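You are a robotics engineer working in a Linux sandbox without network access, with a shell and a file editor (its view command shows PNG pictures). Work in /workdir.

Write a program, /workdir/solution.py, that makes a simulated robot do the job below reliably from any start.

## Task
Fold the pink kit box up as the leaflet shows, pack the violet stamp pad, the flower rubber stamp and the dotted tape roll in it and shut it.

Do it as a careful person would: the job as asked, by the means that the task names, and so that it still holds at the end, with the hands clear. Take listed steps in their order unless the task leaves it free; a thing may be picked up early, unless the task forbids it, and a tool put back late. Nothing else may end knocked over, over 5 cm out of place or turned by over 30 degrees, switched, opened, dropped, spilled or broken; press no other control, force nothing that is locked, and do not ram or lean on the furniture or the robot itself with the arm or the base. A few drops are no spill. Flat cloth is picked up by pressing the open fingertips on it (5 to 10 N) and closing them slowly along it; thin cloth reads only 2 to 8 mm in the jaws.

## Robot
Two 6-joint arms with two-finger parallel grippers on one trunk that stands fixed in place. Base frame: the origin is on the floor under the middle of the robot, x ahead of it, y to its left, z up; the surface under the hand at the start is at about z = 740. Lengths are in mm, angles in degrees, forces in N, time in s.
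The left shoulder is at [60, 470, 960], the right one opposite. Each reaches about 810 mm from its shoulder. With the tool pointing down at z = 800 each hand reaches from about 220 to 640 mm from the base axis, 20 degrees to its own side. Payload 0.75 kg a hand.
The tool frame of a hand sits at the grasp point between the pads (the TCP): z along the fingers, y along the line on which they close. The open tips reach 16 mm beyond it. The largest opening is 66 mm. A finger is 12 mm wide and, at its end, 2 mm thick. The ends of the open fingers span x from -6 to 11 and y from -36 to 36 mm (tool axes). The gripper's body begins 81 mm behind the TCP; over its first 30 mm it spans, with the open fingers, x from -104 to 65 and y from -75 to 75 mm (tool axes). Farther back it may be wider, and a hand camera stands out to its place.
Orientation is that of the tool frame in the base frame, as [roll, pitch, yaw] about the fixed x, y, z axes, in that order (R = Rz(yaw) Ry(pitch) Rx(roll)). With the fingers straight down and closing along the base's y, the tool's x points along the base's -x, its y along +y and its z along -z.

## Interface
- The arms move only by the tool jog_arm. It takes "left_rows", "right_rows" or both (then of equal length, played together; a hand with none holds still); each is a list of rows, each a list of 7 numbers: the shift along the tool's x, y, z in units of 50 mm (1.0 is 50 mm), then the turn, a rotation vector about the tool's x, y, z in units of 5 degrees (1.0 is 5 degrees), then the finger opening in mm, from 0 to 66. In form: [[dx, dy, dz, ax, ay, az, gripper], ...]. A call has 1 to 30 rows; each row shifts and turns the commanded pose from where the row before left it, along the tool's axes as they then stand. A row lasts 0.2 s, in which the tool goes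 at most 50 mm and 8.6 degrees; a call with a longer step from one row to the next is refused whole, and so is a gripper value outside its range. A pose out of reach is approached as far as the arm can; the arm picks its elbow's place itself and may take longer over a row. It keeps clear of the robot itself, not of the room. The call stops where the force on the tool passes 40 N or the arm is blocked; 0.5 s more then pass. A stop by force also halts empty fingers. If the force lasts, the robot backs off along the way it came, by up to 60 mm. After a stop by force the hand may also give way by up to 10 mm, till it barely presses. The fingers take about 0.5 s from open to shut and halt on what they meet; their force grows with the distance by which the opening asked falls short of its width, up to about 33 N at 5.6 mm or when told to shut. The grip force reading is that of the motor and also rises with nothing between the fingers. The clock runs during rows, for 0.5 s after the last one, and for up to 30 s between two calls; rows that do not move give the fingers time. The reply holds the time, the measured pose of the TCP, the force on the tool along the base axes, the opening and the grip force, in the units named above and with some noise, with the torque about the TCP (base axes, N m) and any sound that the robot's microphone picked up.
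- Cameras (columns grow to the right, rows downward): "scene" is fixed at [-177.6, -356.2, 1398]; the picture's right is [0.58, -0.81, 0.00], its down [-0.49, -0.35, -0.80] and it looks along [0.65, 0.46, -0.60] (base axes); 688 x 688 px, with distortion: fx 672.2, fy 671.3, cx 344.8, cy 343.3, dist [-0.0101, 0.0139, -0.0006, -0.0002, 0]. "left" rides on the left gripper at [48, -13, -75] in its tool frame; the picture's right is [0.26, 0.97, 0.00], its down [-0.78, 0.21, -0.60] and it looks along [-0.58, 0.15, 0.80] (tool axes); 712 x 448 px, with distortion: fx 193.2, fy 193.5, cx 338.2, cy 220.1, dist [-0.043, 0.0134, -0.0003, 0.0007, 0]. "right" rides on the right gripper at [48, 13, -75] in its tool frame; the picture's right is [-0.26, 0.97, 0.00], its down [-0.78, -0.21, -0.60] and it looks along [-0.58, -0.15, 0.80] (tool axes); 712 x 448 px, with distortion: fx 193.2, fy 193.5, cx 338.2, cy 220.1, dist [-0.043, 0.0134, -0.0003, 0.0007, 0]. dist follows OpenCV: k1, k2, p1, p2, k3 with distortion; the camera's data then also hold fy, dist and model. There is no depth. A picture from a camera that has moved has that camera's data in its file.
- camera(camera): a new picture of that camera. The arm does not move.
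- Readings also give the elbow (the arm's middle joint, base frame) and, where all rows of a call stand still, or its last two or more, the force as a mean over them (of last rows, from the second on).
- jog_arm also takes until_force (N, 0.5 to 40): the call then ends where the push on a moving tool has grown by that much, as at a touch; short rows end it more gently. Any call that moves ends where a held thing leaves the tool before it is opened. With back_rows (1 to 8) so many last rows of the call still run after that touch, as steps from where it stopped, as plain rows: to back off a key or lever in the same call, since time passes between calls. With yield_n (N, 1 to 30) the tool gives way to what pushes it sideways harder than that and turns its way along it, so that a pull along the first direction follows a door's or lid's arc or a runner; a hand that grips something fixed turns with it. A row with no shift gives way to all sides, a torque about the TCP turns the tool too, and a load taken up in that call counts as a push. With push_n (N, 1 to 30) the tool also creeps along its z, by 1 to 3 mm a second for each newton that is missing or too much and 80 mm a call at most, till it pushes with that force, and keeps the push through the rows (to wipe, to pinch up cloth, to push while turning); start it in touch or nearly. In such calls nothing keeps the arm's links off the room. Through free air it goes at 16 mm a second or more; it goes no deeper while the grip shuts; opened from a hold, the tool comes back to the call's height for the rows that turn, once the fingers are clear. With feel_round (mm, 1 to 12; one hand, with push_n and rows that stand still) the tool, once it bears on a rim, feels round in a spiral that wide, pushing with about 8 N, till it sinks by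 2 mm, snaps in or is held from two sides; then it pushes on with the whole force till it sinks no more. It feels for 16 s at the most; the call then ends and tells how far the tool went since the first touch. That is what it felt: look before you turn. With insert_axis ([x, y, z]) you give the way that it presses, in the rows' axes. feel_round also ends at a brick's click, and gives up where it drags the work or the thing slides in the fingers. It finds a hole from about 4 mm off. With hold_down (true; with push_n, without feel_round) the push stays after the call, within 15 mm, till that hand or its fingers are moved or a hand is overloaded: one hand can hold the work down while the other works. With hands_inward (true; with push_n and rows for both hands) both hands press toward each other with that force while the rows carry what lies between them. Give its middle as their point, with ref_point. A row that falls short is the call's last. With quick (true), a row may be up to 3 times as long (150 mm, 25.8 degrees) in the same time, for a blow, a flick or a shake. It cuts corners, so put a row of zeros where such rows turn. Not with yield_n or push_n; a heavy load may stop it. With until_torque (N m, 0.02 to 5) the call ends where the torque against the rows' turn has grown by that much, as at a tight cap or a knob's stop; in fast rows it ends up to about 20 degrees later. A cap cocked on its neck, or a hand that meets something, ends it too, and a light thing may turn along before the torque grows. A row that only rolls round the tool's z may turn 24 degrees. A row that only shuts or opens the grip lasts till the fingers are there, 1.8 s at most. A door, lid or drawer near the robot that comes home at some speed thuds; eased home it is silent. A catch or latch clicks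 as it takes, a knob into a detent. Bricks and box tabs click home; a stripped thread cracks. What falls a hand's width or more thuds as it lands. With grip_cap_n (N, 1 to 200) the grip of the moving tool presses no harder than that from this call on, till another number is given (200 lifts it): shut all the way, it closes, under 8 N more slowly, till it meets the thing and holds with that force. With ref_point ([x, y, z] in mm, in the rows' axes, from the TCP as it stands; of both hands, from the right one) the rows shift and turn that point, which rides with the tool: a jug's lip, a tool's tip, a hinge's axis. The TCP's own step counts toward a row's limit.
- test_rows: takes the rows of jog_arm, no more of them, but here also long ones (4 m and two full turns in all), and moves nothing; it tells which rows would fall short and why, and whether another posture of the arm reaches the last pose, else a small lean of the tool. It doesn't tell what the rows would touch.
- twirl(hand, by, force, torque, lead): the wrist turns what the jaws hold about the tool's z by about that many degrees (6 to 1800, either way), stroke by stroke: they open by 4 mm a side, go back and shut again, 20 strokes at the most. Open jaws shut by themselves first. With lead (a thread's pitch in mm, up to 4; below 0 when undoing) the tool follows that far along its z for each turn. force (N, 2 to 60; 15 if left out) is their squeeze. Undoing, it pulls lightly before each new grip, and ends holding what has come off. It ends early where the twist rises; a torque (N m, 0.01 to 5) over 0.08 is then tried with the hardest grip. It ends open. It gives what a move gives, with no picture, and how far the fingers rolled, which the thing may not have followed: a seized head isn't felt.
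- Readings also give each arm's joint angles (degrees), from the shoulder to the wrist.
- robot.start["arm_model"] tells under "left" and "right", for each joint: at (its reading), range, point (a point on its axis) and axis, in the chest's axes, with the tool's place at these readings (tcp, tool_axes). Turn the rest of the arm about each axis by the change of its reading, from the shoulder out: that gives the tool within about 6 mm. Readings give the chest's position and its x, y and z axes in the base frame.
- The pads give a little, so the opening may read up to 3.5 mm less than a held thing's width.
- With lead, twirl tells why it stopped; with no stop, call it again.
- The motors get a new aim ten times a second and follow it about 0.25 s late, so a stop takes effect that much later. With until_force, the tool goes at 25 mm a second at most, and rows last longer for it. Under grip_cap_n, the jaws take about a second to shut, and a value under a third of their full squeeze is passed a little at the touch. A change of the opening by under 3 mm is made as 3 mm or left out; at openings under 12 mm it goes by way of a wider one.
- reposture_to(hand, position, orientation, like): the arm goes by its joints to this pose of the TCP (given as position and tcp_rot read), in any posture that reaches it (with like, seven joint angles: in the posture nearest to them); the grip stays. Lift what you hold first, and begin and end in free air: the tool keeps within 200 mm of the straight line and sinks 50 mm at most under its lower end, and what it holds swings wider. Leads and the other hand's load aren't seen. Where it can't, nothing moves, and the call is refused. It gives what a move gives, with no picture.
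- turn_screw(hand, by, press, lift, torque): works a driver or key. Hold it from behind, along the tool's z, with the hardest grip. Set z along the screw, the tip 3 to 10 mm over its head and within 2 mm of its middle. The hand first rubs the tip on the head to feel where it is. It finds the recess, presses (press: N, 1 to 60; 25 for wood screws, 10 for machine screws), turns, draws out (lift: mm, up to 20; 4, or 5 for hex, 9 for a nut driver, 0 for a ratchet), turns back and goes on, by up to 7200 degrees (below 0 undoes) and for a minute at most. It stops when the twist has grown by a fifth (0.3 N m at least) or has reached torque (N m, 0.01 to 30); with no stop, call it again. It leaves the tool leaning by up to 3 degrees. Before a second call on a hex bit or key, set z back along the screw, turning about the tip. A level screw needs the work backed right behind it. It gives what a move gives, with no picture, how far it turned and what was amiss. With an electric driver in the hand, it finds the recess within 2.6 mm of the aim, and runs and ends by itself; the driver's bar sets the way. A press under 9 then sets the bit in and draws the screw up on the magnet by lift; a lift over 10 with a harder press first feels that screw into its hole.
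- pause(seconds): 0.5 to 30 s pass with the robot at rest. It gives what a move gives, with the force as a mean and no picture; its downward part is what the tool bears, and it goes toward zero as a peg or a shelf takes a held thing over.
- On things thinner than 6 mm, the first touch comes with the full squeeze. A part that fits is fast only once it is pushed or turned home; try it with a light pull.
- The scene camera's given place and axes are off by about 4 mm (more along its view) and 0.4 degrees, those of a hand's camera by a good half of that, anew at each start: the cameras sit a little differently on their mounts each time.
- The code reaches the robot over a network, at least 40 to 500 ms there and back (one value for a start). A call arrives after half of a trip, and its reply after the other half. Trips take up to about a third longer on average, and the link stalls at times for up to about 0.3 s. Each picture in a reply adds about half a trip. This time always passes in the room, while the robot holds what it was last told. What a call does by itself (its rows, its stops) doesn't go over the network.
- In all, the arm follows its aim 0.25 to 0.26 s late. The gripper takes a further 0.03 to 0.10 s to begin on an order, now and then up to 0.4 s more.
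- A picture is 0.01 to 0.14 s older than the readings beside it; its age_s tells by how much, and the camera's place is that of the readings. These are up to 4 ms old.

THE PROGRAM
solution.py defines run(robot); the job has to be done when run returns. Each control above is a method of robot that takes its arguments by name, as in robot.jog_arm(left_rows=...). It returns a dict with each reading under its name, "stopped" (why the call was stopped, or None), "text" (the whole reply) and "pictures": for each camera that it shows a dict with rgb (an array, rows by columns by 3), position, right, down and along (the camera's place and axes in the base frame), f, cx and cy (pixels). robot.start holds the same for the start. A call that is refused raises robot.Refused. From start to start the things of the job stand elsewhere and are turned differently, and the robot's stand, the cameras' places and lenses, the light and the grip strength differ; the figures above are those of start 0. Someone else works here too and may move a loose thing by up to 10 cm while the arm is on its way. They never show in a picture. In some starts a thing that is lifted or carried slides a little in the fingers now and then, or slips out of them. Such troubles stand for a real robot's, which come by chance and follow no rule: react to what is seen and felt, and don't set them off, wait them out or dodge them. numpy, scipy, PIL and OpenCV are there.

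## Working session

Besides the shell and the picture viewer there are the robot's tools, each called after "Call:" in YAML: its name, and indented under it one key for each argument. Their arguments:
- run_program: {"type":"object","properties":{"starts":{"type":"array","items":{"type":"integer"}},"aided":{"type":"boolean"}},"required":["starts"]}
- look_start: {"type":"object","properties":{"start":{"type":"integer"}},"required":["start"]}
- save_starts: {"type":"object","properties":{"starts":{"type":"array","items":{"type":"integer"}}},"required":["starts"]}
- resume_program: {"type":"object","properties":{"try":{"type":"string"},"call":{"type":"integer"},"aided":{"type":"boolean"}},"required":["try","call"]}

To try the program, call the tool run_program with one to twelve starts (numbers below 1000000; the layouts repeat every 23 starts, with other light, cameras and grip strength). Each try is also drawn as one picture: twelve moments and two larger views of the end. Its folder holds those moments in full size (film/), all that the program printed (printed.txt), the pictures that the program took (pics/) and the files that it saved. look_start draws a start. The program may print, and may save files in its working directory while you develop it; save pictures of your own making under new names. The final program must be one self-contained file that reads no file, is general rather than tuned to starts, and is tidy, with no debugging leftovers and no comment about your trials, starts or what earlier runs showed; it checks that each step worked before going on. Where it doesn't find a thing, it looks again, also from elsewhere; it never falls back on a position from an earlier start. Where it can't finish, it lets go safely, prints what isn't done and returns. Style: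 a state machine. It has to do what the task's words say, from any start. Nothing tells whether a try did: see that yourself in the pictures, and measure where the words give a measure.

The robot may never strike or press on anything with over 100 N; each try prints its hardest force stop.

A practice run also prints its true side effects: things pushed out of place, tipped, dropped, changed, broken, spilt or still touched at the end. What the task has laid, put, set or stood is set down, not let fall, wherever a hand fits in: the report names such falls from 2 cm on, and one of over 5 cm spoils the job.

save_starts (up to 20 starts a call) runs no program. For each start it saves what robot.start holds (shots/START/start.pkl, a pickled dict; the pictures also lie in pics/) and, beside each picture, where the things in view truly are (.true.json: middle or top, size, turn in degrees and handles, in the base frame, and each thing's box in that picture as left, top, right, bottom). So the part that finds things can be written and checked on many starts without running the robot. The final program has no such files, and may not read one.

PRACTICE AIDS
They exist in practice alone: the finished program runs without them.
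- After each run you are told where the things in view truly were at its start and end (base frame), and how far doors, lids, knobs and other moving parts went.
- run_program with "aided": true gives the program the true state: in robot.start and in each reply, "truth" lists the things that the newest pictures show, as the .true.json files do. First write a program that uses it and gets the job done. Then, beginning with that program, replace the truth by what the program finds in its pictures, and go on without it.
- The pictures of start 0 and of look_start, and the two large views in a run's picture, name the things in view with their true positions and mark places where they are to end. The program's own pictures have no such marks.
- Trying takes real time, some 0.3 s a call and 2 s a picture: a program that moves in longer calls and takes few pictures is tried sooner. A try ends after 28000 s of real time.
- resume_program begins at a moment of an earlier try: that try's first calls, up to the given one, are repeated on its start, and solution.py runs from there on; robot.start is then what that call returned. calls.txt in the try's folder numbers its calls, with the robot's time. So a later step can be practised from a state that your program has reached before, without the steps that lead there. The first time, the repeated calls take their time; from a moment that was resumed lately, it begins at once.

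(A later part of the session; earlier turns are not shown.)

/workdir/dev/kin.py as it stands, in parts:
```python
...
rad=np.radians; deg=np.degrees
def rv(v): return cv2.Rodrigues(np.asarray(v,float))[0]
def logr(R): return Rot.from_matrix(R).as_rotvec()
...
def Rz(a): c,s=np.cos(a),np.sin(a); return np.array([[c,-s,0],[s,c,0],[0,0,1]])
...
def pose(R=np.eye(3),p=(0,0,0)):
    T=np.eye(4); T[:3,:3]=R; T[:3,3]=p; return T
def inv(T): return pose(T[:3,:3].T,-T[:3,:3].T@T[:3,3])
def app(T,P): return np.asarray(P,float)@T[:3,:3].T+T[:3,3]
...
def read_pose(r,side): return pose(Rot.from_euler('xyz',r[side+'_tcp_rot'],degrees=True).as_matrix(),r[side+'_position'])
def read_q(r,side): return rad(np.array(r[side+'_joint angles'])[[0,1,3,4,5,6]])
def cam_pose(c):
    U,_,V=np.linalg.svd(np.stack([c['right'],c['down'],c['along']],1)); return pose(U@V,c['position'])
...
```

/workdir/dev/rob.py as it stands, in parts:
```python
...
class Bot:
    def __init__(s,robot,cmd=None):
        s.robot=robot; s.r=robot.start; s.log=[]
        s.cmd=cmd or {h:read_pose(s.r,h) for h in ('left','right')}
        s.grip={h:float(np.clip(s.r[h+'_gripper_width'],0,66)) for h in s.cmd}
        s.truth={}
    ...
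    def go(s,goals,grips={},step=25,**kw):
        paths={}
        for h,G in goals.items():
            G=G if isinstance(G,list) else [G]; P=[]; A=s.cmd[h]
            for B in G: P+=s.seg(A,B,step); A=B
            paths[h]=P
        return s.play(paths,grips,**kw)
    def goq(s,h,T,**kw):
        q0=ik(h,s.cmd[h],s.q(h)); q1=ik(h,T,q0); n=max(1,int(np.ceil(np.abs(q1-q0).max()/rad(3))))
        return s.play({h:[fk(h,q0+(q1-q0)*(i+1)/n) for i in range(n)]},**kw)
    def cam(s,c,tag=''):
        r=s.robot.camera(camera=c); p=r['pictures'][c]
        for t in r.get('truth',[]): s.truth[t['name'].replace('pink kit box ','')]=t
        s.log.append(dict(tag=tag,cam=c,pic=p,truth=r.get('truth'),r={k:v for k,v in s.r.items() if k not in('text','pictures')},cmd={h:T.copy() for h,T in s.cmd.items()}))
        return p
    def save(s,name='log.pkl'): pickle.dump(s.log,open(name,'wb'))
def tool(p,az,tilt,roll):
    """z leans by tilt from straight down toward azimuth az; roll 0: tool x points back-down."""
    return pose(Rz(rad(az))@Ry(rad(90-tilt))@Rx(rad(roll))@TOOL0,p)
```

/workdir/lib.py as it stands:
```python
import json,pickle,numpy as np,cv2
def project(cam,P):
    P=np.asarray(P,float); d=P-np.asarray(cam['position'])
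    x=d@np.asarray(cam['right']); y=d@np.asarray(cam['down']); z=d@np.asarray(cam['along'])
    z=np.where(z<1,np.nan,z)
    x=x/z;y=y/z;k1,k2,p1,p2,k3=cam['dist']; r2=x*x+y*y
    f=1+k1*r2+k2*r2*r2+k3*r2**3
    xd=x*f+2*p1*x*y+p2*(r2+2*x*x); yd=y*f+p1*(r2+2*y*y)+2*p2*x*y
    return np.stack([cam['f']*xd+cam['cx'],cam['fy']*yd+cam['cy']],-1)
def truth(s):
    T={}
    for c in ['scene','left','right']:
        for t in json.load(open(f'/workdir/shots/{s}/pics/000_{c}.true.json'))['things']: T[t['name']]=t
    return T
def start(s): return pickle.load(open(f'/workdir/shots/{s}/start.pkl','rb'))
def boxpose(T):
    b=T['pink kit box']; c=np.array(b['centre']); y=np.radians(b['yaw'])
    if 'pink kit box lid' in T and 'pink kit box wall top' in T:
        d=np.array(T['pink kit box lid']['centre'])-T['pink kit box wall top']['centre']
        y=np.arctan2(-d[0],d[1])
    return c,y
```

```bash
cd /workdir; cat > dev/model.py <<'E'
from kin import *
HALF=1.4
def mir(P): return [(-x,y) for x,y in P[::-1]]
_side=[(91.5,-68.3),(141,-68.3),(141,68.3),(91.5,68.3)]
_be=[(95,68.3),(139,68.3),(139,105.5),(129,125.3),(95,125.3)]
_fe=[(95,-68.3),(95,-128.8),(129,-128.8),(139,-108),(139,-68.3)]
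_wing=[(87,126.5),(96,128.5),(106,135),(116,148.5),(128,172),(128,231),(87,247.5)]
PANELS={
 'base':(None,None,None,[(-91.5,-71.5),(91.5,-71.5),(91.5,71.5),(-91.5,71.5)]),
 'right side':('base',(91.5,0),(0,-1),_side),'left side':('base',(-91.5,0),(0,1),mir(_side)),
 'right back ear':('right side',(0,68.3),(1,0),_be),'left back ear':('left side',(0,68.3),(1,0),mir(_be)),
 'right front ear':('right side',(0,-68.3),(-1,0),_fe),'left front ear':('left side',(0,-68.3),(-1,0),mir(_fe)),
 'front wall':('base',(0,-71.5),(-1,0),[(-92,-120.7),(92,-120.7),(92,-71.5),(-92,-71.5)]),
 'wall top':('front wall',(0,-120.7),(-1,0),[(-88.5,-127.3),(88.5,-127.3),(88.5,-120.7),(-88.5,-120.7)]),
 'inner wall':('wall top',(0,-127.3),(-1,0),[(-86,-174.8),(-68,-174.8),(-66,-177.8),(-35,-177.8),(-33,-174.8),(33,-174.8),(35,-177.8),(66,-177.8),(68,-174.8),(86,-174.8),(88.5,-127.3),(-88.5,-127.3)]),
 'back wall':('base',(0,71.5),(1,0),[(-92,71.5),(92,71.5),(92,120.7),(-92,120.7)]),
 'lid':('back wall',(0,120.7),(1,0),[(-87,120.7),(87,120.7),(87,253.3),(-87,253.3)]),
 'right lid wing':('lid',(87,0),(0,-1),_wing),'left lid wing':('lid',(-87,0),(0,1),mir(_wing)),
 'lid flap':('lid',(0,253.3),(1,0),[(-82,253.3),(82,253.3),(70,294.3),(-70,294.3)]),
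}
NAMES=list(PANELS)
def panel_poses(B,ang):
    out={}
    for n,(par,piv,ax,_) in PANELS.items():
        if par is None: out[n]=B; continue
        R=rv(np.array([*ax,0.])*rad(ang.get(n,0))); p=np.array([*piv,0.])
        out[n]=out[par]@pose(R,p-R@p)
    return out
def project(cam,C,P):
    d=app(inv(C),P); z=np.where(d[...,2]<3,np.nan,d[...,2]); x=d[...,0]/z; y=d[...,1]/z
    k1,k2,p1,p2,k3=cam['dist']; r2=x*x+y*y; f=1+k1*r2+k2*r2*r2+k3*r2**3
    return np.stack([cam['f']*(x*f+2*p1*x*y+p2*(r2+2*x*x))+cam['cx'],cam['fy']*(y*f+p1*(r2+2*y*y)+2*p2*x*y)+cam['cy']],-1)
def rays(cam,C,uv):
    K=np.array([[cam['f'],0,cam['cx']],[0,cam['fy'],cam['cy']],[0,0,1]])
    xy=cv2.undistortPointsIter(np.asarray(uv,float).reshape(-1,1,2),K,np.array(cam['dist'],float),None,None,(cv2.TERM_CRITERIA_COUNT,30,0))[:,0]
    return np.c_[xy,np.ones(len(xy))]@C[:3,:3].T
def inside(poly,xy):
    a=np.array(poly,float); b=np.roll(a,-1,0); x=xy[:,0:1]; y=xy[:,1:2]
    with np.errstate(all='ignore'):
        return (((a[:,1]>y)!=(b[:,1]>y))&(x<a[:,0]+(y-a[:,1])*(b[:,0]-a[:,0])/(b[:,1]-a[:,1]))).sum(1)%2==1
def draw(img,cam,C,B,ang,col=(0,0,255),S=1):
    for n,T in panel_poses(B,ang).items():
        P=np.array(PANELS[n][3]); Q=np.roll(P,-1,0); t=np.linspace(0,1,8)[None,:,None]
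        L=(P[:,None]*(1-t)+Q[:,None]*t).reshape(-1,2); uv=project(cam,C,app(T,np.c_[L,np.zeros(len(L))]))
        if np.all(np.isfinite(uv)) and np.abs(uv).max()<5000: cv2.polylines(img,[np.round(((uv+.5)*S-.5)*16).astype(np.int32)],True,col,1,cv2.LINE_AA,4)
E
cat > dev/flat.py <<'E'
from model import *
from scipy.ndimage import map_coordinates
def outline(step=5):
    P=[];N=[];I=[]
    for k,(n,(_,_,_,poly)) in enumerate(PANELS.items()):
        a=np.array(poly,float); b=np.roll(a,-1,0)
        for j,(p,q) in enumerate(zip(a,b)):
            L=np.linalg.norm(q-p); m=np.array([q[1]-p[1],p[0]-q[0]])/L
            if L<8: continue
            for t in np.linspace(3/L,1-3/L,max(1,int(L/step))):
                x=p+t*(q-p)
                if not any(inside(o[3],np.array([x+m*1,x+m*4,x+m*7])).any() for o in PANELS.values()): P.append([*x,0]);N.append([*m,0]);I.append(k*20+j)
    return np.array(P),np.array(N),np.array(I)
OP,ON,OI=outline()
def feats(rgb):
    f=cv2.GaussianBlur(rgb.astype(np.float32),(0,0),0.6); s=f.sum(-1)
    return (f[...,0]-f[...,1])/(s+20),s/3
def fit_flat(cam,C,B,ranges=(30,20,12,8,5,3,2,2),ret=False):
    pk,lum=feats(cam['rgb']); H,W=pk.shape; C0=C
    g=np.percentile(lum[pk>0.04],50) if (pk>0.04).sum()>50 else 120
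    dark=cv2.dilate((lum<0.5*g).astype(np.uint8),np.ones((3,3)))
    for rg in ranges:
        v=app(inv(B),C[:3,3])-OP; P=OP.copy(); P[:,2]=np.where((v*ON).sum(1)>0,-HALF,HALF)
        X=app(B,P); uv=project(cam,C,X); t=project(cam,C,app(B,P+np.cross([0,0,1],ON)))-uv; o=project(cam,C,app(B,P+ON))-uv
        n=np.c_[t[:,1],-t[:,0]]; n/=np.linalg.norm(n,axis=1)[:,None]; n*=np.sign((n*o).sum(1))[:,None]
        ok=np.isfinite(n).all(1)&(uv[:,0]>4)&(uv[:,0]<W-5)&(uv[:,1]>4)&(uv[:,1]<H-5)
        s=np.arange(-rg-2,rg+2.01,.5); S=uv[ok,None]+n[ok,None]*s[None,:,None]
        pr=map_coordinates(pk,[S[...,1],S[...,0]],order=1,mode='nearest'); dk=map_coordinates(dark,[S[...,1],S[...,0]],order=0,mode='nearest')
        d=pr[:,:-4]-pr[:,4:]; d=np.where((dk[:,:-4]+dk[:,4:]>0)|(pr[:,:-4]<0.01)|(pr[:,4:]>0.02),0,d)
        j=np.clip(np.argmax(d*(1-.3*np.abs(s[2:-2])/(rg+1)),1),1,d.shape[1]-2); i=np.arange(len(j))
        a,b_,c=d[i,j-1],d[i,j],d[i,j+1]; e=s[2:-2][j]+.25*np.clip((a-c)/(a-2*b_+c-1e-9),-1,1)
        good=b_>0.035; idx=np.where(ok)[0][good]; e=e[good]
        if len(e)<12: return None
        J=np.stack([((project(cam,C@pose(rv(dv[3:]*1e-3),dv[:3]*.1),X[idx])-uv[idx])*n[idx]).sum(1) for dv in np.eye(6)],1)/[.1,.1,.1,1e-3,1e-3,1e-3]
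        D=inv(C0)@C; x0=np.r_[D[:3,3],logr(D[:3,:3])]; Pm=np.diag(1/np.array([15,15,15,.08,.08,.08])**2); sg=max(rg/4,.4); x=np.zeros(6)
        for _ in range(6):
            r=e-J@x; w=1/(1+(r/sg)**2)/sg**2*.3
            Hs=J.T@(J*w[:,None])+Pm; x=np.linalg.solve(Hs,J.T@(w*e)-Pm@x0)
        C=C@pose(rv(x[3:]),x[:3]); r=e-J@x
    info=dict(n=int((np.abs(r)<1).sum()),rms=float(np.sqrt(np.mean(np.minimum(r*r,1)))),H=Hs,idx=idx,r=r,uv=uv[idx]+n[idx]*e[:,None],nn=n[idx],P=P[idx],scale=np.abs((n*o).sum(1))[idx])
    return C,info
E
cat > tmp/f.py <<'E'
import sys; sys.path[:0]=['/workdir','/workdir/dev']
from flat import *
import lib
np.set_printoptions(precision=1,suppress=True,linewidth=200)
res=[]
for run,s in [('004_start14',14),('004_start4',4)]:
    L=pickle.load(open(f'runs/{run}/log.pkl','rb')); c,y=lib.boxpose(lib.truth(s)); B=pose(Rz(y),[c[0],c[1],741.4]); ims=[]
    for e in L:
        if e['tag']!='cal': continue
        h=e['cam']; cam=e['pic']; C0=cam_pose(cam); o=fit_flat(cam,C0,B)
        if o is None: print('fail'); continue
        C,info=o; T0=read_pose(e['r'],h); T=C@inv(C0)@T0; D=inv(T0)@T
        res.append(dict(run=run,h=h,C0=C0,C=C,T0=T0,T=T,q=read_q(e['r'],h),cmd=e['cmd'][h],info=info,B=B,cam={k:v for k,v in cam.items() if k!='rgb'},r=e['r']))
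        if s==14: print(h,info['n'],round(info['rms'],2),'dp',T[:3,3]-T0[:3,3],'rot(world)',deg(logr(T[:3,:3]@T0[:3,:3].T)),'tool',D[:3,3],deg(logr(D[:3,:3])))
        im=cam['rgb'][...,::-1].copy(); draw(im,cam,C0,B,{},(255,0,0)); draw(im,cam,C,B,{}); ims.append(im)
    cv2.imwrite(f'tmp/v{s}.png',np.vstack([np.hstack(ims[i:i+2]) for i in (0,2,24)]))
pickle.dump(res,open('tmp/cal.pkl','wb'))
E
python3 tmp/f.py
```

```text
left 133 0.33 dp [-2.1  6.8  0.5] rot(world) [-1.9  2.7  6.8] tool [ 0.5  7.  -1. ] [-0.3  2.7 -7.1]
left 111 0.19 dp [2.7 3.2 9.1] rot(world) [-1.6  4.8  5.1] tool [-1.9  2.3 -9.6] [ 0.7 -2.4 -6.8]
left 190 0.31 dp [-1.5  6.1  2.8] rot(world) [-1.4  3.1  6.3] tool [ 4.8  3.5 -3.4] [ 2.5  1.2 -6.6]
left 102 0.15 dp [3.2 4.6 5.6] rot(world) [-1.1  5.   5.5] tool [ 4.1 -0.2 -6.8] [ 0.6 -2.7 -6.9]
left 156 0.22 dp [1.2 5.  4.2] rot(world) [-2.2  3.7  5.8] tool [ 4.3 -1.9 -4.7] [ 0.9 -3.4 -6.3]
left 104 0.23 dp [1.4 9.3 0.8] rot(world) [-2.1  3.7  6.2] tool [ 8.9  2.  -2.4] [ 2.   0.7 -7.2]
left 115 0.2 dp [-0.1  6.6  3. ] rot(world) [-1.7  4.   6. ] tool [ 5.3  0.7 -4.9] [ 1.8 -0.2 -7.1]
left 182 0.23 dp [-1.9  7.1  1.4] rot(world) [-1.6  2.9  6.3] tool [ 7.1  1.1 -2.1] [ 2.5  0.3 -6.7]
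left 136 0.18 dp [ 4.  11.7 -2.4] rot(world) [-2.4  3.5  6.4] tool [ 2.2 12.4  0.7] [-1.2  2.  -7.3]
left 99 0.24 dp [ 5.1 11.2 -1.2] rot(world) [-2.   4.3  6.2] tool [-2.7 12.  -1.2] [-1.2  1.5 -7.6]
left 215 0.29 dp [-1.7  6.9  2.7] rot(world) [-1.2  3.2  6.1] tool [ 2.2  6.7 -3. ] [ 0.8  3.  -6.2]
left 106 0.25 dp [5.5 2.9 8.5] rot(world) [-1.7  5.3  4.6] tool [ 3.7  3.6 -9.2] [-1.  -3.1 -6.5]
left 139 0.23 dp [2.5 4.6 4.2] rot(world) [-3.2  4.5  5.4] tool [-2.3  3.2 -5.3] [ 1.9 -0.1 -7.5]
left 108 0.22 dp [-1.3  5.6  5.8] rot(world) [-1.   3.9  4.8] tool [ 3.9  0.5 -7.2] [ 2.5  0.1 -5.7]
left 112 0.21 dp [-0.2  4.8  6.3] rot(world) [-0.8  3.6  5.4] tool [ 3.5 -0.9 -7.1] [ 2.5 -1.4 -5.9]
left 152 0.27 dp [ 3.2 11.3 -0.4] rot(world) [-2.   3.5  6.8] tool [ 1.6 11.5 -1.4] [-0.4  1.7 -7.6]
left 138 0.22 dp [0.8 6.6 2.8] rot(world) [-2.5  4.4  5.6] tool [ 0.3  5.3 -4.8] [ 1.8  1.4 -7.2]
left 112 0.2 dp [1.1 4.2 6.1] rot(world) [-1.3  4.   5. ] tool [ 2.8 -1.1 -6.9] [ 1.3 -3.  -5.7]
left 101 0.2 dp [3.4 8.2 2.8] rot(world) [-2.   4.8  5.4] tool [ 3.1  7.  -5.4] [ 1.9  0.4 -7.3]
left 164 0.29 dp [-1.   5.9  2.6] rot(world) [-2.3  3.8  6. ] tool [ 3.4  3.4 -4.4] [ 2.   0.5 -7.1]
left 110 0.19 dp [0.9 5.2 4. ] rot(world) [-0.7  3.9  6.1] tool [ 4.2  0.8 -5. ] [ 2.3 -0.6 -6.9]
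left 104 0.27 dp [-1.9  9.1  1.2] rot(world) [-2.8  2.8  6.5] tool [ 8.8  1.4 -3. ] [ 1.8  0.7 -7.3]
right 200 0.24 dp [ 1.9 -8.8  4.8] rot(world) [-2.1  2.7 -2.1] tool [ 2.5 -6.8 -7.2] [0.6 2.8 2.9]
right 147 0.21 dp [-1.4 -7.6  1.3] rot(world) [-1.   3.5 -2. ] tool [ 4.4 -3.7 -5.3] [-0.2  2.7  3.2]
right 174 0.24 dp [  3.6 -10.6   0.3] rot(world) [-1.6  2.2 -3.5] tool [  2.5 -10.3  -3.6] [1.9 2.2 3.3]
right 99 0.23 dp [ -0.1 -10.7  -1.5] rot(world) [-1.2  2.5 -2.9] tool [10.1 -3.  -2.6] [-0.7  2.9  2.7]
right 138 0.28 dp [  3.5 -11.4   4.6] rot(world) [-2.5  2.3 -2.3] tool [ 9.5  5.5 -6.7] [-3.1  0.2  2.7]
right 196 0.28 dp [ 2.3 -8.3  3. ] rot(world) [-2.   2.5 -2.8] tool [-2.2 -7.2 -5.1] [2.2 1.8 3.2]
right 161 0.21 dp [ 1.9 -9.9  3.9] rot(world) [-2.3  2.2 -2.7] tool [ 9.3  0.7 -5.6] [-2.3  1.8  2.9]
right 180 0.25 dp [  2.3 -10.3   2.6] rot(world) [-1.8  3.3 -2.1] tool [ 7.5  4.6 -6.5] [-3.  -0.4  3.1]
right 142 0.3 dp [  3.8 -10.2   5.2] rot(world) [-2.5  2.4 -2.1] tool [ 5.   8.  -7.6] [-2.6 -1.4  2.8]
right 166 0.2 dp [ 1.5 -8.3  5. ] rot(world) [-0.8  4.  -1. ] tool [ 4.1  1.6 -8.8] [-2.7 -1.   3. ]
right 147 0.27 dp [  2.5 -11.2   3.4] rot(world) [-2.2  2.6 -2.1] tool [ 5.   8.4 -7. ] [-2.4 -1.1  3. ]
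right 119 0.31 dp [-0.3 -8.5  2.7] rot(world) [-1.6  3.3 -1.3] tool [ 3.6 -4.2 -7. ] [0.1 2.5 3. ]
right 159 0.25 dp [ 0.8 -9.2  2.4] rot(world) [-2.   2.3 -2.7] tool [ 6.  -5.8 -4.7] [0.1 2.8 3. ]
right 148 0.18 dp [ 0.3 -9.5  5. ] rot(world) [-1.5  3.4 -1.3] tool [ 6.1  0.5 -8.7] [-2.4  1.2  2.9]
right 172 0.2 dp [  8.6 -13.1   2.4] rot(world) [ 0.  -0.1 -4.3] tool [13.6 -8.1 -0.1] [1.1 2.8 3.1]
right 191 0.19 dp [ 0.4 -8.1  5.5] rot(world) [-2.   1.9 -2.8] tool [ 7.4 -3.3 -5.5] [-1.1  2.6  2.7]
right 175 0.2 dp [ 0.6 -9.6  2.8] rot(world) [-1.9  1.8 -2.5] tool [-1.6 -9.1 -3.9] [2.4 1.4 2.4]
right 175 0.16 dp [-0.8 -8.   5.9] rot(world) [-1.8  2.3 -2.5] tool [ 7.1 -1.8 -6.8] [-1.3  2.4  2.7]
right 168 0.16 dp [  1.4 -10.    2.6] rot(world) [-1.8  2.7 -2.7] tool [ 6.5 -6.1 -5.4] [-0.4  2.8  3.1]
right 151 0.25 dp [  3.2 -11.7   2.8] rot(world) [-2.3  2.8 -2.2] tool [ 8.9  5.7 -6.6] [-3.1  0.1  2.9]
right 189 0.23 dp [-2.4 -6.1  4.5] rot(world) [-0.2  3.9 -0.8] tool [ 2.3  0.9 -7.5] [-2.   1.5  3.1]
right 178 0.21 dp [ 1.9 -9.7  3.5] rot(world) [-2.   2.6 -2.4] tool [ 5.5 -6.5 -6. ] [-0.2  2.8  3. ]
```

View /workdir/tmp/v14.png

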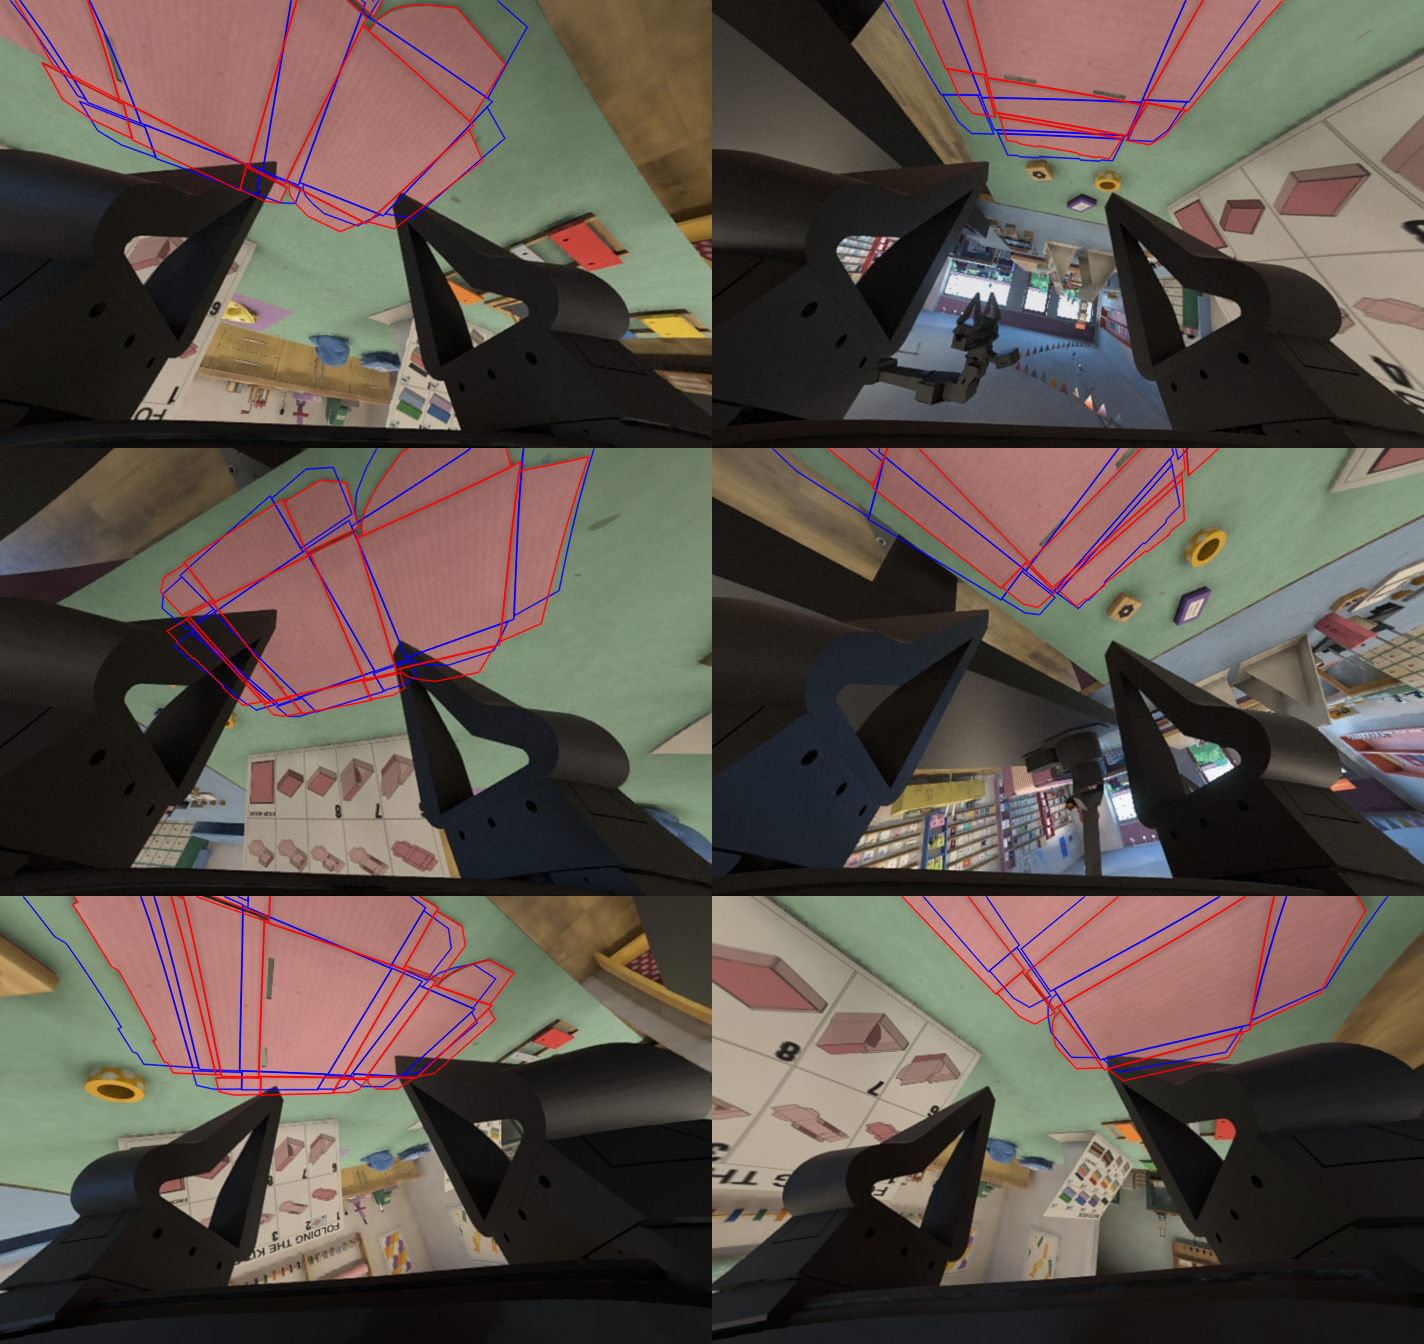

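```bash
cd /workdir; cat > tmp/g.py <<'E'
import sys; sys.path[:0]=['/workdir','/workdir/dev']
from flat import *
from scipy.optimize import least_squares
np.set_printoptions(precision=2,suppress=True,linewidth=200)
res=pickle.load(open('tmp/cal.pkl','rb'))
def grav(h,q):
    T,P,A=fk(h,q,True); pts=[(0.8,(P[1]+P[2])/2,1),(0.7,(P[2]+P[3])/2,2),(0.9,T[:3,3]-T[:3,2]*120-T[:3,0]*10,5)]
    t=np.zeros(6)
    for m,c,k in pts:
        for j in range(k+1): t[j]+=np.cross((c-P[j])/1000,[0,0,-9.8*m])@A[j]
    return t
for run in ['004_start14','004_start4']:
  for h in ['left','right']:
    D=[d for d in res if d['run']==run and d['h']==h and d['info']['n']>80]
    for d in D:
        d['q']=ik(h,d['T0'],d['q']); d['g']=grav(h,d['q']); d['e']=ik(h,d['cmd'],d['q'])-d['q']; d['L']=np.linalg.cholesky(d['info']['H']).T
    for mode in ['off','off+g','off+g+cam','off+g+cam+back']:
        def pred(x,d):
            q=d['q']+rad(x[:6])
            if 'g' in mode: q=q+rad(x[6:12])*d['g']
            if 'back' in mode: q=q+rad(x[21:27])*np.sign(d['e'])
            T=fk(h,q); C=T@inv(d['T0'])@d['C0']
            if 'cam' in mode: C=C@pose(rv(rad(x[15:18])),x[12:15]); C=pose(Rz(rad(x[20]*.3)),[0,0,0])@pose(p=-d['B'][:3,3])@C; C=pose(p=d['B'][:3,3]+[x[18]*.4,x[19]*.4,0])@C
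            return C
        def f(x):
            r=[]
            for d in D:
                E=inv(d['C'])@pred(x,d); r.append(d['L']@np.r_[E[:3,3],logr(E[:3,:3])]*.3)
            return np.r_[np.concatenate(r),x/np.r_[[5]*6,[2]*6,2,2,2,.3,.3,.3,1,1,1,[1]*6]]
        o=least_squares(f,np.zeros(27),loss='soft_l1')
        tip=[]
        for d in D:
            X=inv(d['C0'])@d['T0']; tip.append(((d['C']@X)-(pred(o.x,d)@X))[:3,3])
        print(run,h,mode,'cost %.0f'%o.cost,'tip rms',np.sqrt(np.mean(np.square(tip),0)),'\n    off',o.x[:6],'g',o.x[6:12],'cam',o.x[12:18],'back',o.x[21:])
E
python3 tmp/g.py
```

```text
004_start14 left off cost 42 tip rms [1.59 1.08 0.63] 
    off [-1.35 -0.62  0.28  3.13  1.23  3.76] g [0. 0. 0. 0. 0. 0.] cam [0. 0. 0. 0. 0. 0.] back [0. 0. 0. 0. 0. 0.]
004_start14 left off+g cost 40 tip rms [1.53 1.16 0.63] 
    off [-1.34 -0.56  0.    3.12  1.23  3.78] g [-0.   -0.    0.06  0.15  0.32  1.52] cam [0. 0. 0. 0. 0. 0.] back [0. 0. 0. 0. 0. 0.]
004_start14 left off+g+cam cost 15 tip rms [1.25 0.64 0.42] 
    off [-1.33 -0.28 -0.07  3.18  1.32  3.98] g [ 0.   -0.02  0.03  0.09  0.14  0.59] cam [ 1.85 -0.19 -1.02 -0.15 -0.09 -0.14] back [0. 0. 0. 0. 0. 0.]
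004_start14 left off+g+cam+back cost 14 tip rms [1.21 0.66 0.43] 
    off [-1.32 -0.31 -0.28  3.17  1.31  3.99] g [-0.   -0.02  0.11  0.13 -0.    0.56] cam [ 1.81 -0.29 -0.81 -0.13 -0.07 -0.12] back [ 0.01 -0.    0.   -0.02 -0.02 -0.  ]
004_start14 right off cost 110 tip rms [2.42 1.78 1.66] 
    off [-0.81 -0.69  0.49  0.71  2.56  1.8 ] g [0. 0. 0. 0. 0. 0.] cam [0. 0. 0. 0. 0. 0.] back [0. 0. 0. 0. 0. 0.]
004_start14 right off+g cost 86 tip rms [2.1  1.62 1.42] 
    off [-0.81 -1.06  0.94  0.77  2.6   1.8 ] g [-0.    0.06 -0.18  1.18  0.76  0.35] cam [0. 0. 0. 0. 0. 0.] back [0. 0. 0. 0. 0. 0.]
004_start14 right off+g+cam cost 19 tip rms [0.79 0.94 0.56] 
    off [-0.93  0.76 -0.16  0.8   2.95  2.3 ] g [-0.   -0.01 -0.2  -0.08  0.03  0.66] cam [ 1.34  3.51 -6.25  0.07  0.01 -0.01] back [0. 0. 0. 0. 0. 0.]
004_start14 right off+g+cam+back cost 19 tip rms [0.8  0.92 0.58] 
    off [-0.93  0.75 -0.11  0.8   2.94  2.29] g [ 0.   -0.01 -0.21 -0.09  0.07  0.83] cam [ 1.36  3.51 -6.19  0.08  0.   -0.01] back [-0.   -0.01 -0.01 -0.01 -0.01 -0.01]
004_start4 left off cost 191 tip rms [3.84 2.54 2.16] 
    off [-0.1  -2.3   3.11  1.19 -2.87 -1.83] g [0. 0. 0. 0. 0. 0.] cam [0. 0. 0. 0. 0. 0.] back [0. 0. 0. 0. 0. 0.]
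004_start4 left off+g cost 108 tip rms [3.31 2.37 1.3 ] 
    off [-0.07 -4.02  4.98  1.2  -2.98 -1.86] g [ 0.    0.23 -0.59  1.8   2.37  5.26] cam [0. 0. 0. 0. 0. 0.] back [0. 0. 0. 0. 0. 0.]
004_start4 left off+g+cam cost 20 tip rms [1.21 1.09 0.79] 
    off [ 0.02 -1.5   1.22  1.15 -2.04 -2.19] g [-0.    0.07 -0.    0.28  0.18 -0.24] cam [ 1.74 -1.11 -6.21 -0.2  -0.12 -0.12] back [0. 0. 0. 0. 0. 0.]
004_start4 left off+g+cam+back cost 18 tip rms [1.22 1.09 0.79] 
    off [ 0.02 -1.7   0.93  1.14 -2.05 -2.19] g [0.   0.08 0.12 0.34 0.13 0.03] cam [ 1.76 -1.41 -5.72 -0.18 -0.12 -0.11] back [ 0.01 -0.    0.01  0.   -0.04  0.01]
004_start4 right off cost 125 tip rms [1.34 2.78 0.73] 
    off [ 1.01  0.8  -1.09 -3.72  0.9   1.2 ] g [0. 0. 0. 0. 0. 0.] cam [0. 0. 0. 0. 0. 0.] back [0. 0. 0. 0. 0. 0.]
004_start4 right off+g cost 103 tip rms [1.23 2.16 0.88] 
    off [ 1.05  0.89  0.72 -3.75  0.99  1.29] g [ 0.    0.01 -0.57 -1.19  0.26  1.39] cam [0. 0. 0. 0. 0. 0.] back [0. 0. 0. 0. 0. 0.]
004_start4 right off+g+cam cost 23 tip rms [1.23 1.28 0.62] 
    off [ 1.01  1.   -0.51 -3.54  0.77  1.13] g [-0.   -0.01 -0.09 -0.04 -0.22  0.24] cam [-0.56  2.89  0.02 -0.04 -0.07 -0.02] back [0. 0. 0. 0. 0. 0.]
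004_start4 right off+g+cam+back cost 21 tip rms [1.24 1.27 0.62] 
    off [ 1.01  1.06 -0.46 -3.4   0.75  1.11] g [-0.   -0.02 -0.12 -0.09 -0.15  0.2 ] cam [-0.42  3.05  0.04 -0.01 -0.1  -0.04] back [-0.    0.03 -0.   -0.11  0.02  0.01]
```

```bash
cd /workdir; cat > solution.py <<'E'
import sys; sys.path.insert(0,'/workdir/dev')
from rob import *
def run(robot):
    b=Bot(robot); b.cam('scene')
    park={'left':tool([280,400,1020],-20,0,0),'right':tool([280,-400,1020],20,0,0)}
    b.go({'right':park['right']})
    b.goq('left',tool([385,130,815],-30,0,0))
    for g in [66,55,44,33,22,12,0]:
        b.go({'left':b.cmd['left']},{'left':g}); b.cam('left','open')
    b.goq('left',park['left'])
    b.goq('right',tool([385,40,815],60,15,0))
    for g in [66,55,44,33,22,12,0]:
        b.go({'right':b.cmd['right']},{'right':g}); b.cam('right','open')
    b.goq('right',park['right'])
    b.go({'right':b.cmd['right'],'left':b.cmd['left']},{'right':66,'left':66})
    b.goq('left',tool([385,110,860],-50,0,0))
    b.goq('right',tool([385,-30,900],90,60,0))
    for roll in [-40,5,50,95,140]:
        b.goq('left',tool([385,110,860],-50,0,roll)); b.cam('right','side')
    b.go({'left':b.cmd['left']},{'left':0})
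    for roll in [140,50]:
        b.goq('left',tool([385,110,860],-50,0,roll)); b.cam('right','side')
    b.save()
E
```

```text
(no output)
```

Call:
run_program:
  starts: [14]
  aided: true

```text
start 14: the program ran to its end; ended at 89 s after 53 calls; force stops 0; side effects: none; picture: runs/005_start14/film.png
truly, at the start (base frame, mm): pink kit box middle [384.0, 52.0, 741.0], turned 2.0 degrees; violet stamp pad middle [471.0, -300.0, 748.0], turned -111.0 degrees; pink kit box inside top [384.0, 54.0, 743.0], turned 2.0 degrees; flower rubber stamp middle [364.0, -185.0, 749.0], turned 26.0 degrees; dotted tape roll middle [495.0, -175.0, 749.0], turned -4.0 degrees; pink kit box left side middle [268.0, 48.0, 741.0], turned to 0.0 degrees (shut 90.0, open 0.0); pink kit box left back ear middle [265.0, 144.0, 741.0], turned to 0.0 degrees (shut 90.0, open 0.0); pink kit box back wall middle [381.0, 148.0, 741.0], turned to -0.0 degrees (shut 90.0, open 0.0); pink kit box inner wall middle [390.0, -99.0, 741.0], turned to -0.0 degrees (shut 90.0, open 0.0); pink kit box left front ear middle [272.0, -49.0, 741.0], turned to -0.0 degrees (shut 90.0, open 0.0); pink kit box wall top middle [389.0, -72.0, 741.0], turned to -0.0 degrees (shut 90.0, open 0.0); pink kit box left lid wing middle [272.0, 239.0, 741.0], turned to 0.0 degrees (shut 90.0, open 0.0); pink kit box front wall middle [388.0, -44.0, 741.0], turned to -0.0 degrees (shut 90.0, open 0.0); pink kit box lid middle [378.0, 239.0, 741.0], turned to -0.0 degrees (shut 90.0, open 0.0); pink kit box right side middle [500.0, 56.0, 741.0], turned to 0.0 degrees (shut 90.0, open 0.0); pink kit box right back ear middle [497.0, 152.0, 741.0], turned to 0.0 degrees (shut 90.0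, open 0.0)
truly, at the end (base frame, mm): pink kit box middle [384.0, 52.0, 741.0], turned 2.0 degrees; violet stamp pad middle [471.0, -300.0, 748.0], turned -111.0 degrees; pink kit box inside top [384.0, 54.0, 743.0], turned 2.0 degrees; flower rubber stamp middle [364.0, -185.0, 749.0], turned 26.0 degrees; dotted tape roll middle [495.0, -175.0, 749.0], turned -4.0 degrees; pink kit box back wall middle [381.0, 148.0, 741.0], turned to -0.0 degrees (shut 90.0, open 0.0); pink kit box front wall middle [388.0, -44.0, 741.0], turned to -0.0 degrees (shut 90.0, open 0.0); pink kit box wall top middle [389.0, -72.0, 741.0], turned to -0.0 degrees (shut 90.0, open 0.0); pink kit box right back ear middle [497.0, 152.0, 741.0], turned to 0.0 degrees (shut 90.0, open 0.0); pink kit box left back ear middle [265.0, 144.0, 741.0], turned to 0.0 degrees (shut 90.0, open 0.0); pink kit box lid middle [378.0, 239.0, 741.0], turned to -0.0 degrees (shut 90.0, open 0.0); pink kit box right side middle [500.0, 56.0, 741.0], turned to 0.0 degrees (shut 90.0, open 0.0); pink kit box inner wall middle [390.0, -99.0, 741.0], turned to -0.0 degrees (shut 90.0, open 0.0); pink kit box left side middle [268.0, 48.0, 741.0], turned to 0.0 degrees (shut 90.0, open 0.0); pink kit box right front ear middle [504.0, -41.0, 741.0], turned to -0.0 degrees (shut 90.0, open 0.0); pink kit box left front ear middle [272.0, -49.0, 741.0], turned to -0.0 degrees (shut 90.0, open 0.0)
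truly, parts that move: pink kit box left side turns from 90 (shut) to 0 (open) degrees: 0 at the start, 0 to 0 on the way, 0 at the end; pink kit box left back ear turns from 90 (shut) to 0 (open) degrees: 0 at the start, 0 to 0 on the way, 0 at the end; pink kit box back wall turns from 90 (shut) to 0 (open) degrees: -0 at the start, -0 to -0 on the way, -0 at the end; pink kit box inner wall turns from 90 (shut) to 0 (open) degrees: -0 at the start, -0 to -0 on the way, -0 at the end; pink kit box left front ear turns from 90 (shut) to 0 (open) degrees: -0 at the start, -0 to -0 on the way, -0 at the end; pink kit box wall top turns from 90 (shut) to 0 (open) degrees: -0 at the start, -0 to -0 on the way, -0 at the end; pink kit box left lid wing turns from 90 (shut) to 0 (open) degrees: 0 at the start, 0 to 0 on the way, 0 at the end; pink kit box front wall turns from 90 (shut) to 0 (open) degrees: -0 at the start, -0 to -0 on the way, -0 at the end
```

```bash
cd /workdir; cat > tmp/h.py <<'E'
import sys; sys.path[:0]=['/workdir','/workdir/dev']
from flat import *
L=pickle.load(open('runs/005_start14/log.pkl','rb'))
ims=[e['pic']['rgb'][...,::-1] for e in L if e['tag']=='side']
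o=[e['pic']['rgb'][...,::-1] for e in L if e['tag']=='open']
ims.append(o[0])
m=np.vstack([np.hstack(ims[i:i+2]) for i in (0,2,4,6)])
cv2.imwrite('tmp/v.png',(255*(m/255.)**0.6).astype(np.uint8))
E
python3 tmp/h.py
```

```text
(no output)
```

View /workdir/tmp/v.png

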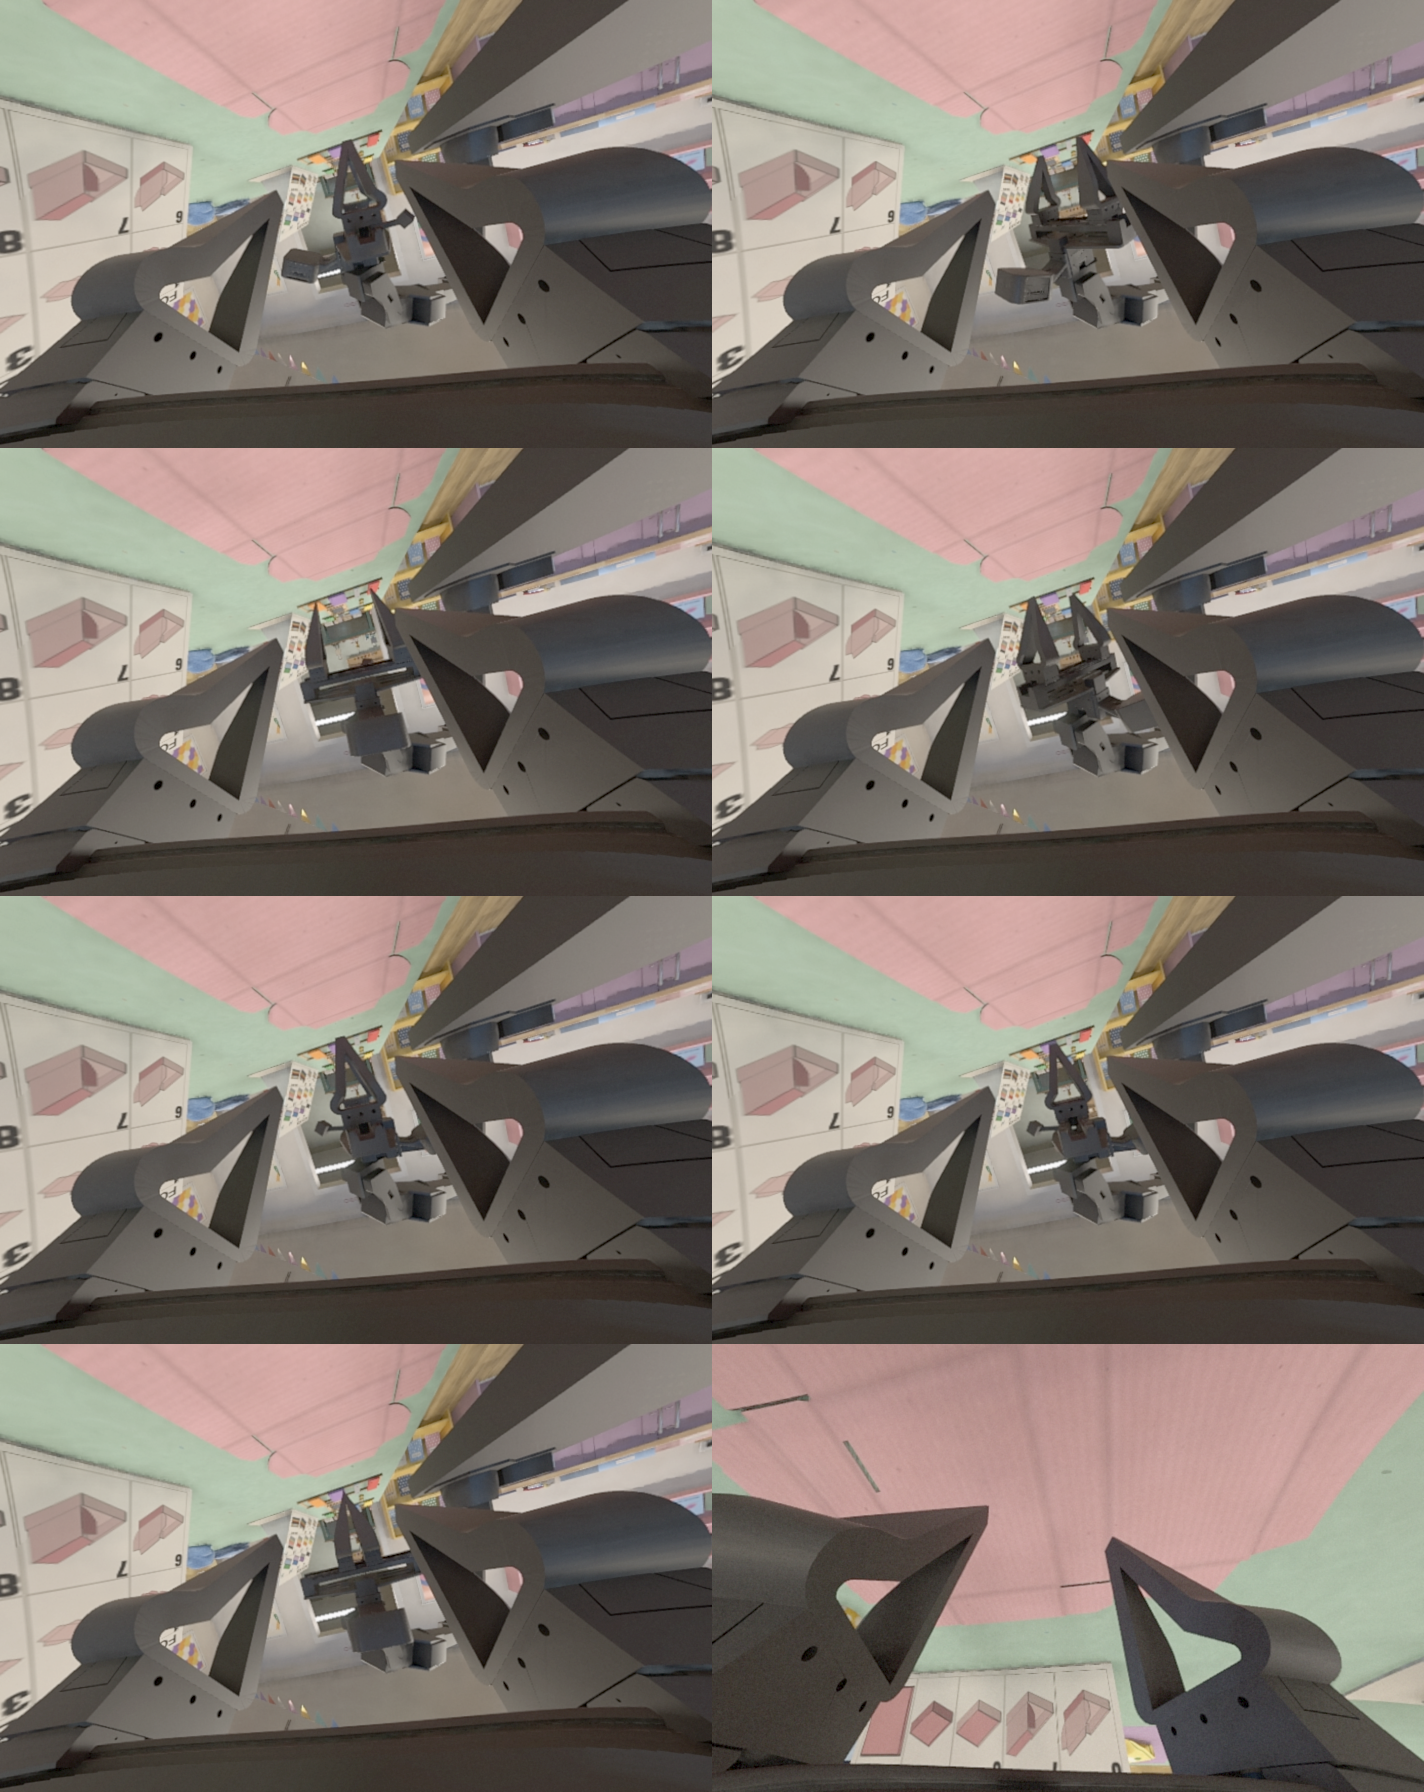

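```bash
cd /workdir; cat > tmp/h.py <<'E'
import sys; sys.path[:0]=['/workdir','/workdir/dev']
from flat import *
L=pickle.load(open('runs/005_start14/log.pkl','rb'))
o=[e for e in L if e['tag']=='open']
S=6; xs=np.arange(-35,45,1/S); zs=np.arange(-60,25,1/S); X,Z=np.meshgrid(xs,zs); ims=[]
for e in (o[0],o[7]):
    h=e['cam']; cam=e['pic']; C=inv(read_pose(e['r'],h))@cam_pose(cam); print(C[:3,3],e['r'][h+'_gripper_width'])
    row=[]
    for y in (-33,33):
        uv=project(cam,C,np.stack([X,0*X+y,Z],-1)).astype(np.float32)
        im=cv2.remap(cam['rgb'],uv[...,0],uv[...,1],cv2.INTER_CUBIC)[...,::-1]; im=(255*(im/255.)**0.5).astype(np.uint8).copy()
        for x in range(-30,45,10): cv2.line(im,(int((x+35)*S),0),(int((x+35)*S),999),(0,255,255) if x==0 else (90,120,120)); cv2.putText(im,str(x),(int((x+35)*S),12),0,.4,(0,0,255))
        for z in range(-50,25,10): cv2.line(im,(0,int((z+60)*S)),(999,int((z+60)*S)),(0,255,255) if z==0 else (90,120,120)); cv2.putText(im,str(z),(0,int((z+60)*S)),0,.4,(0,0,255))
        row.append(im)
    ims.append(np.hstack(row))
sd=[e['pic']['rgb'][120:300,270:440,::-1] for e in L if e['tag']=='side']
a=np.vstack(ims); b=np.vstack([cv2.resize((255*(sd[i]/255.)**.6).astype(np.uint8),(482,510),interpolation=cv2.INTER_CUBIC) for i in (2,0)])
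cv2.imwrite('tmp/v.png',np.hstack([a,b[:a.shape[0]]]))
E
python3 tmp/h.py
```

```text
[ 48.53446797 -12.76432583 -75.58232204] 65.9
[ 47.67614038  12.50509111 -74.91874489] 65.9
```

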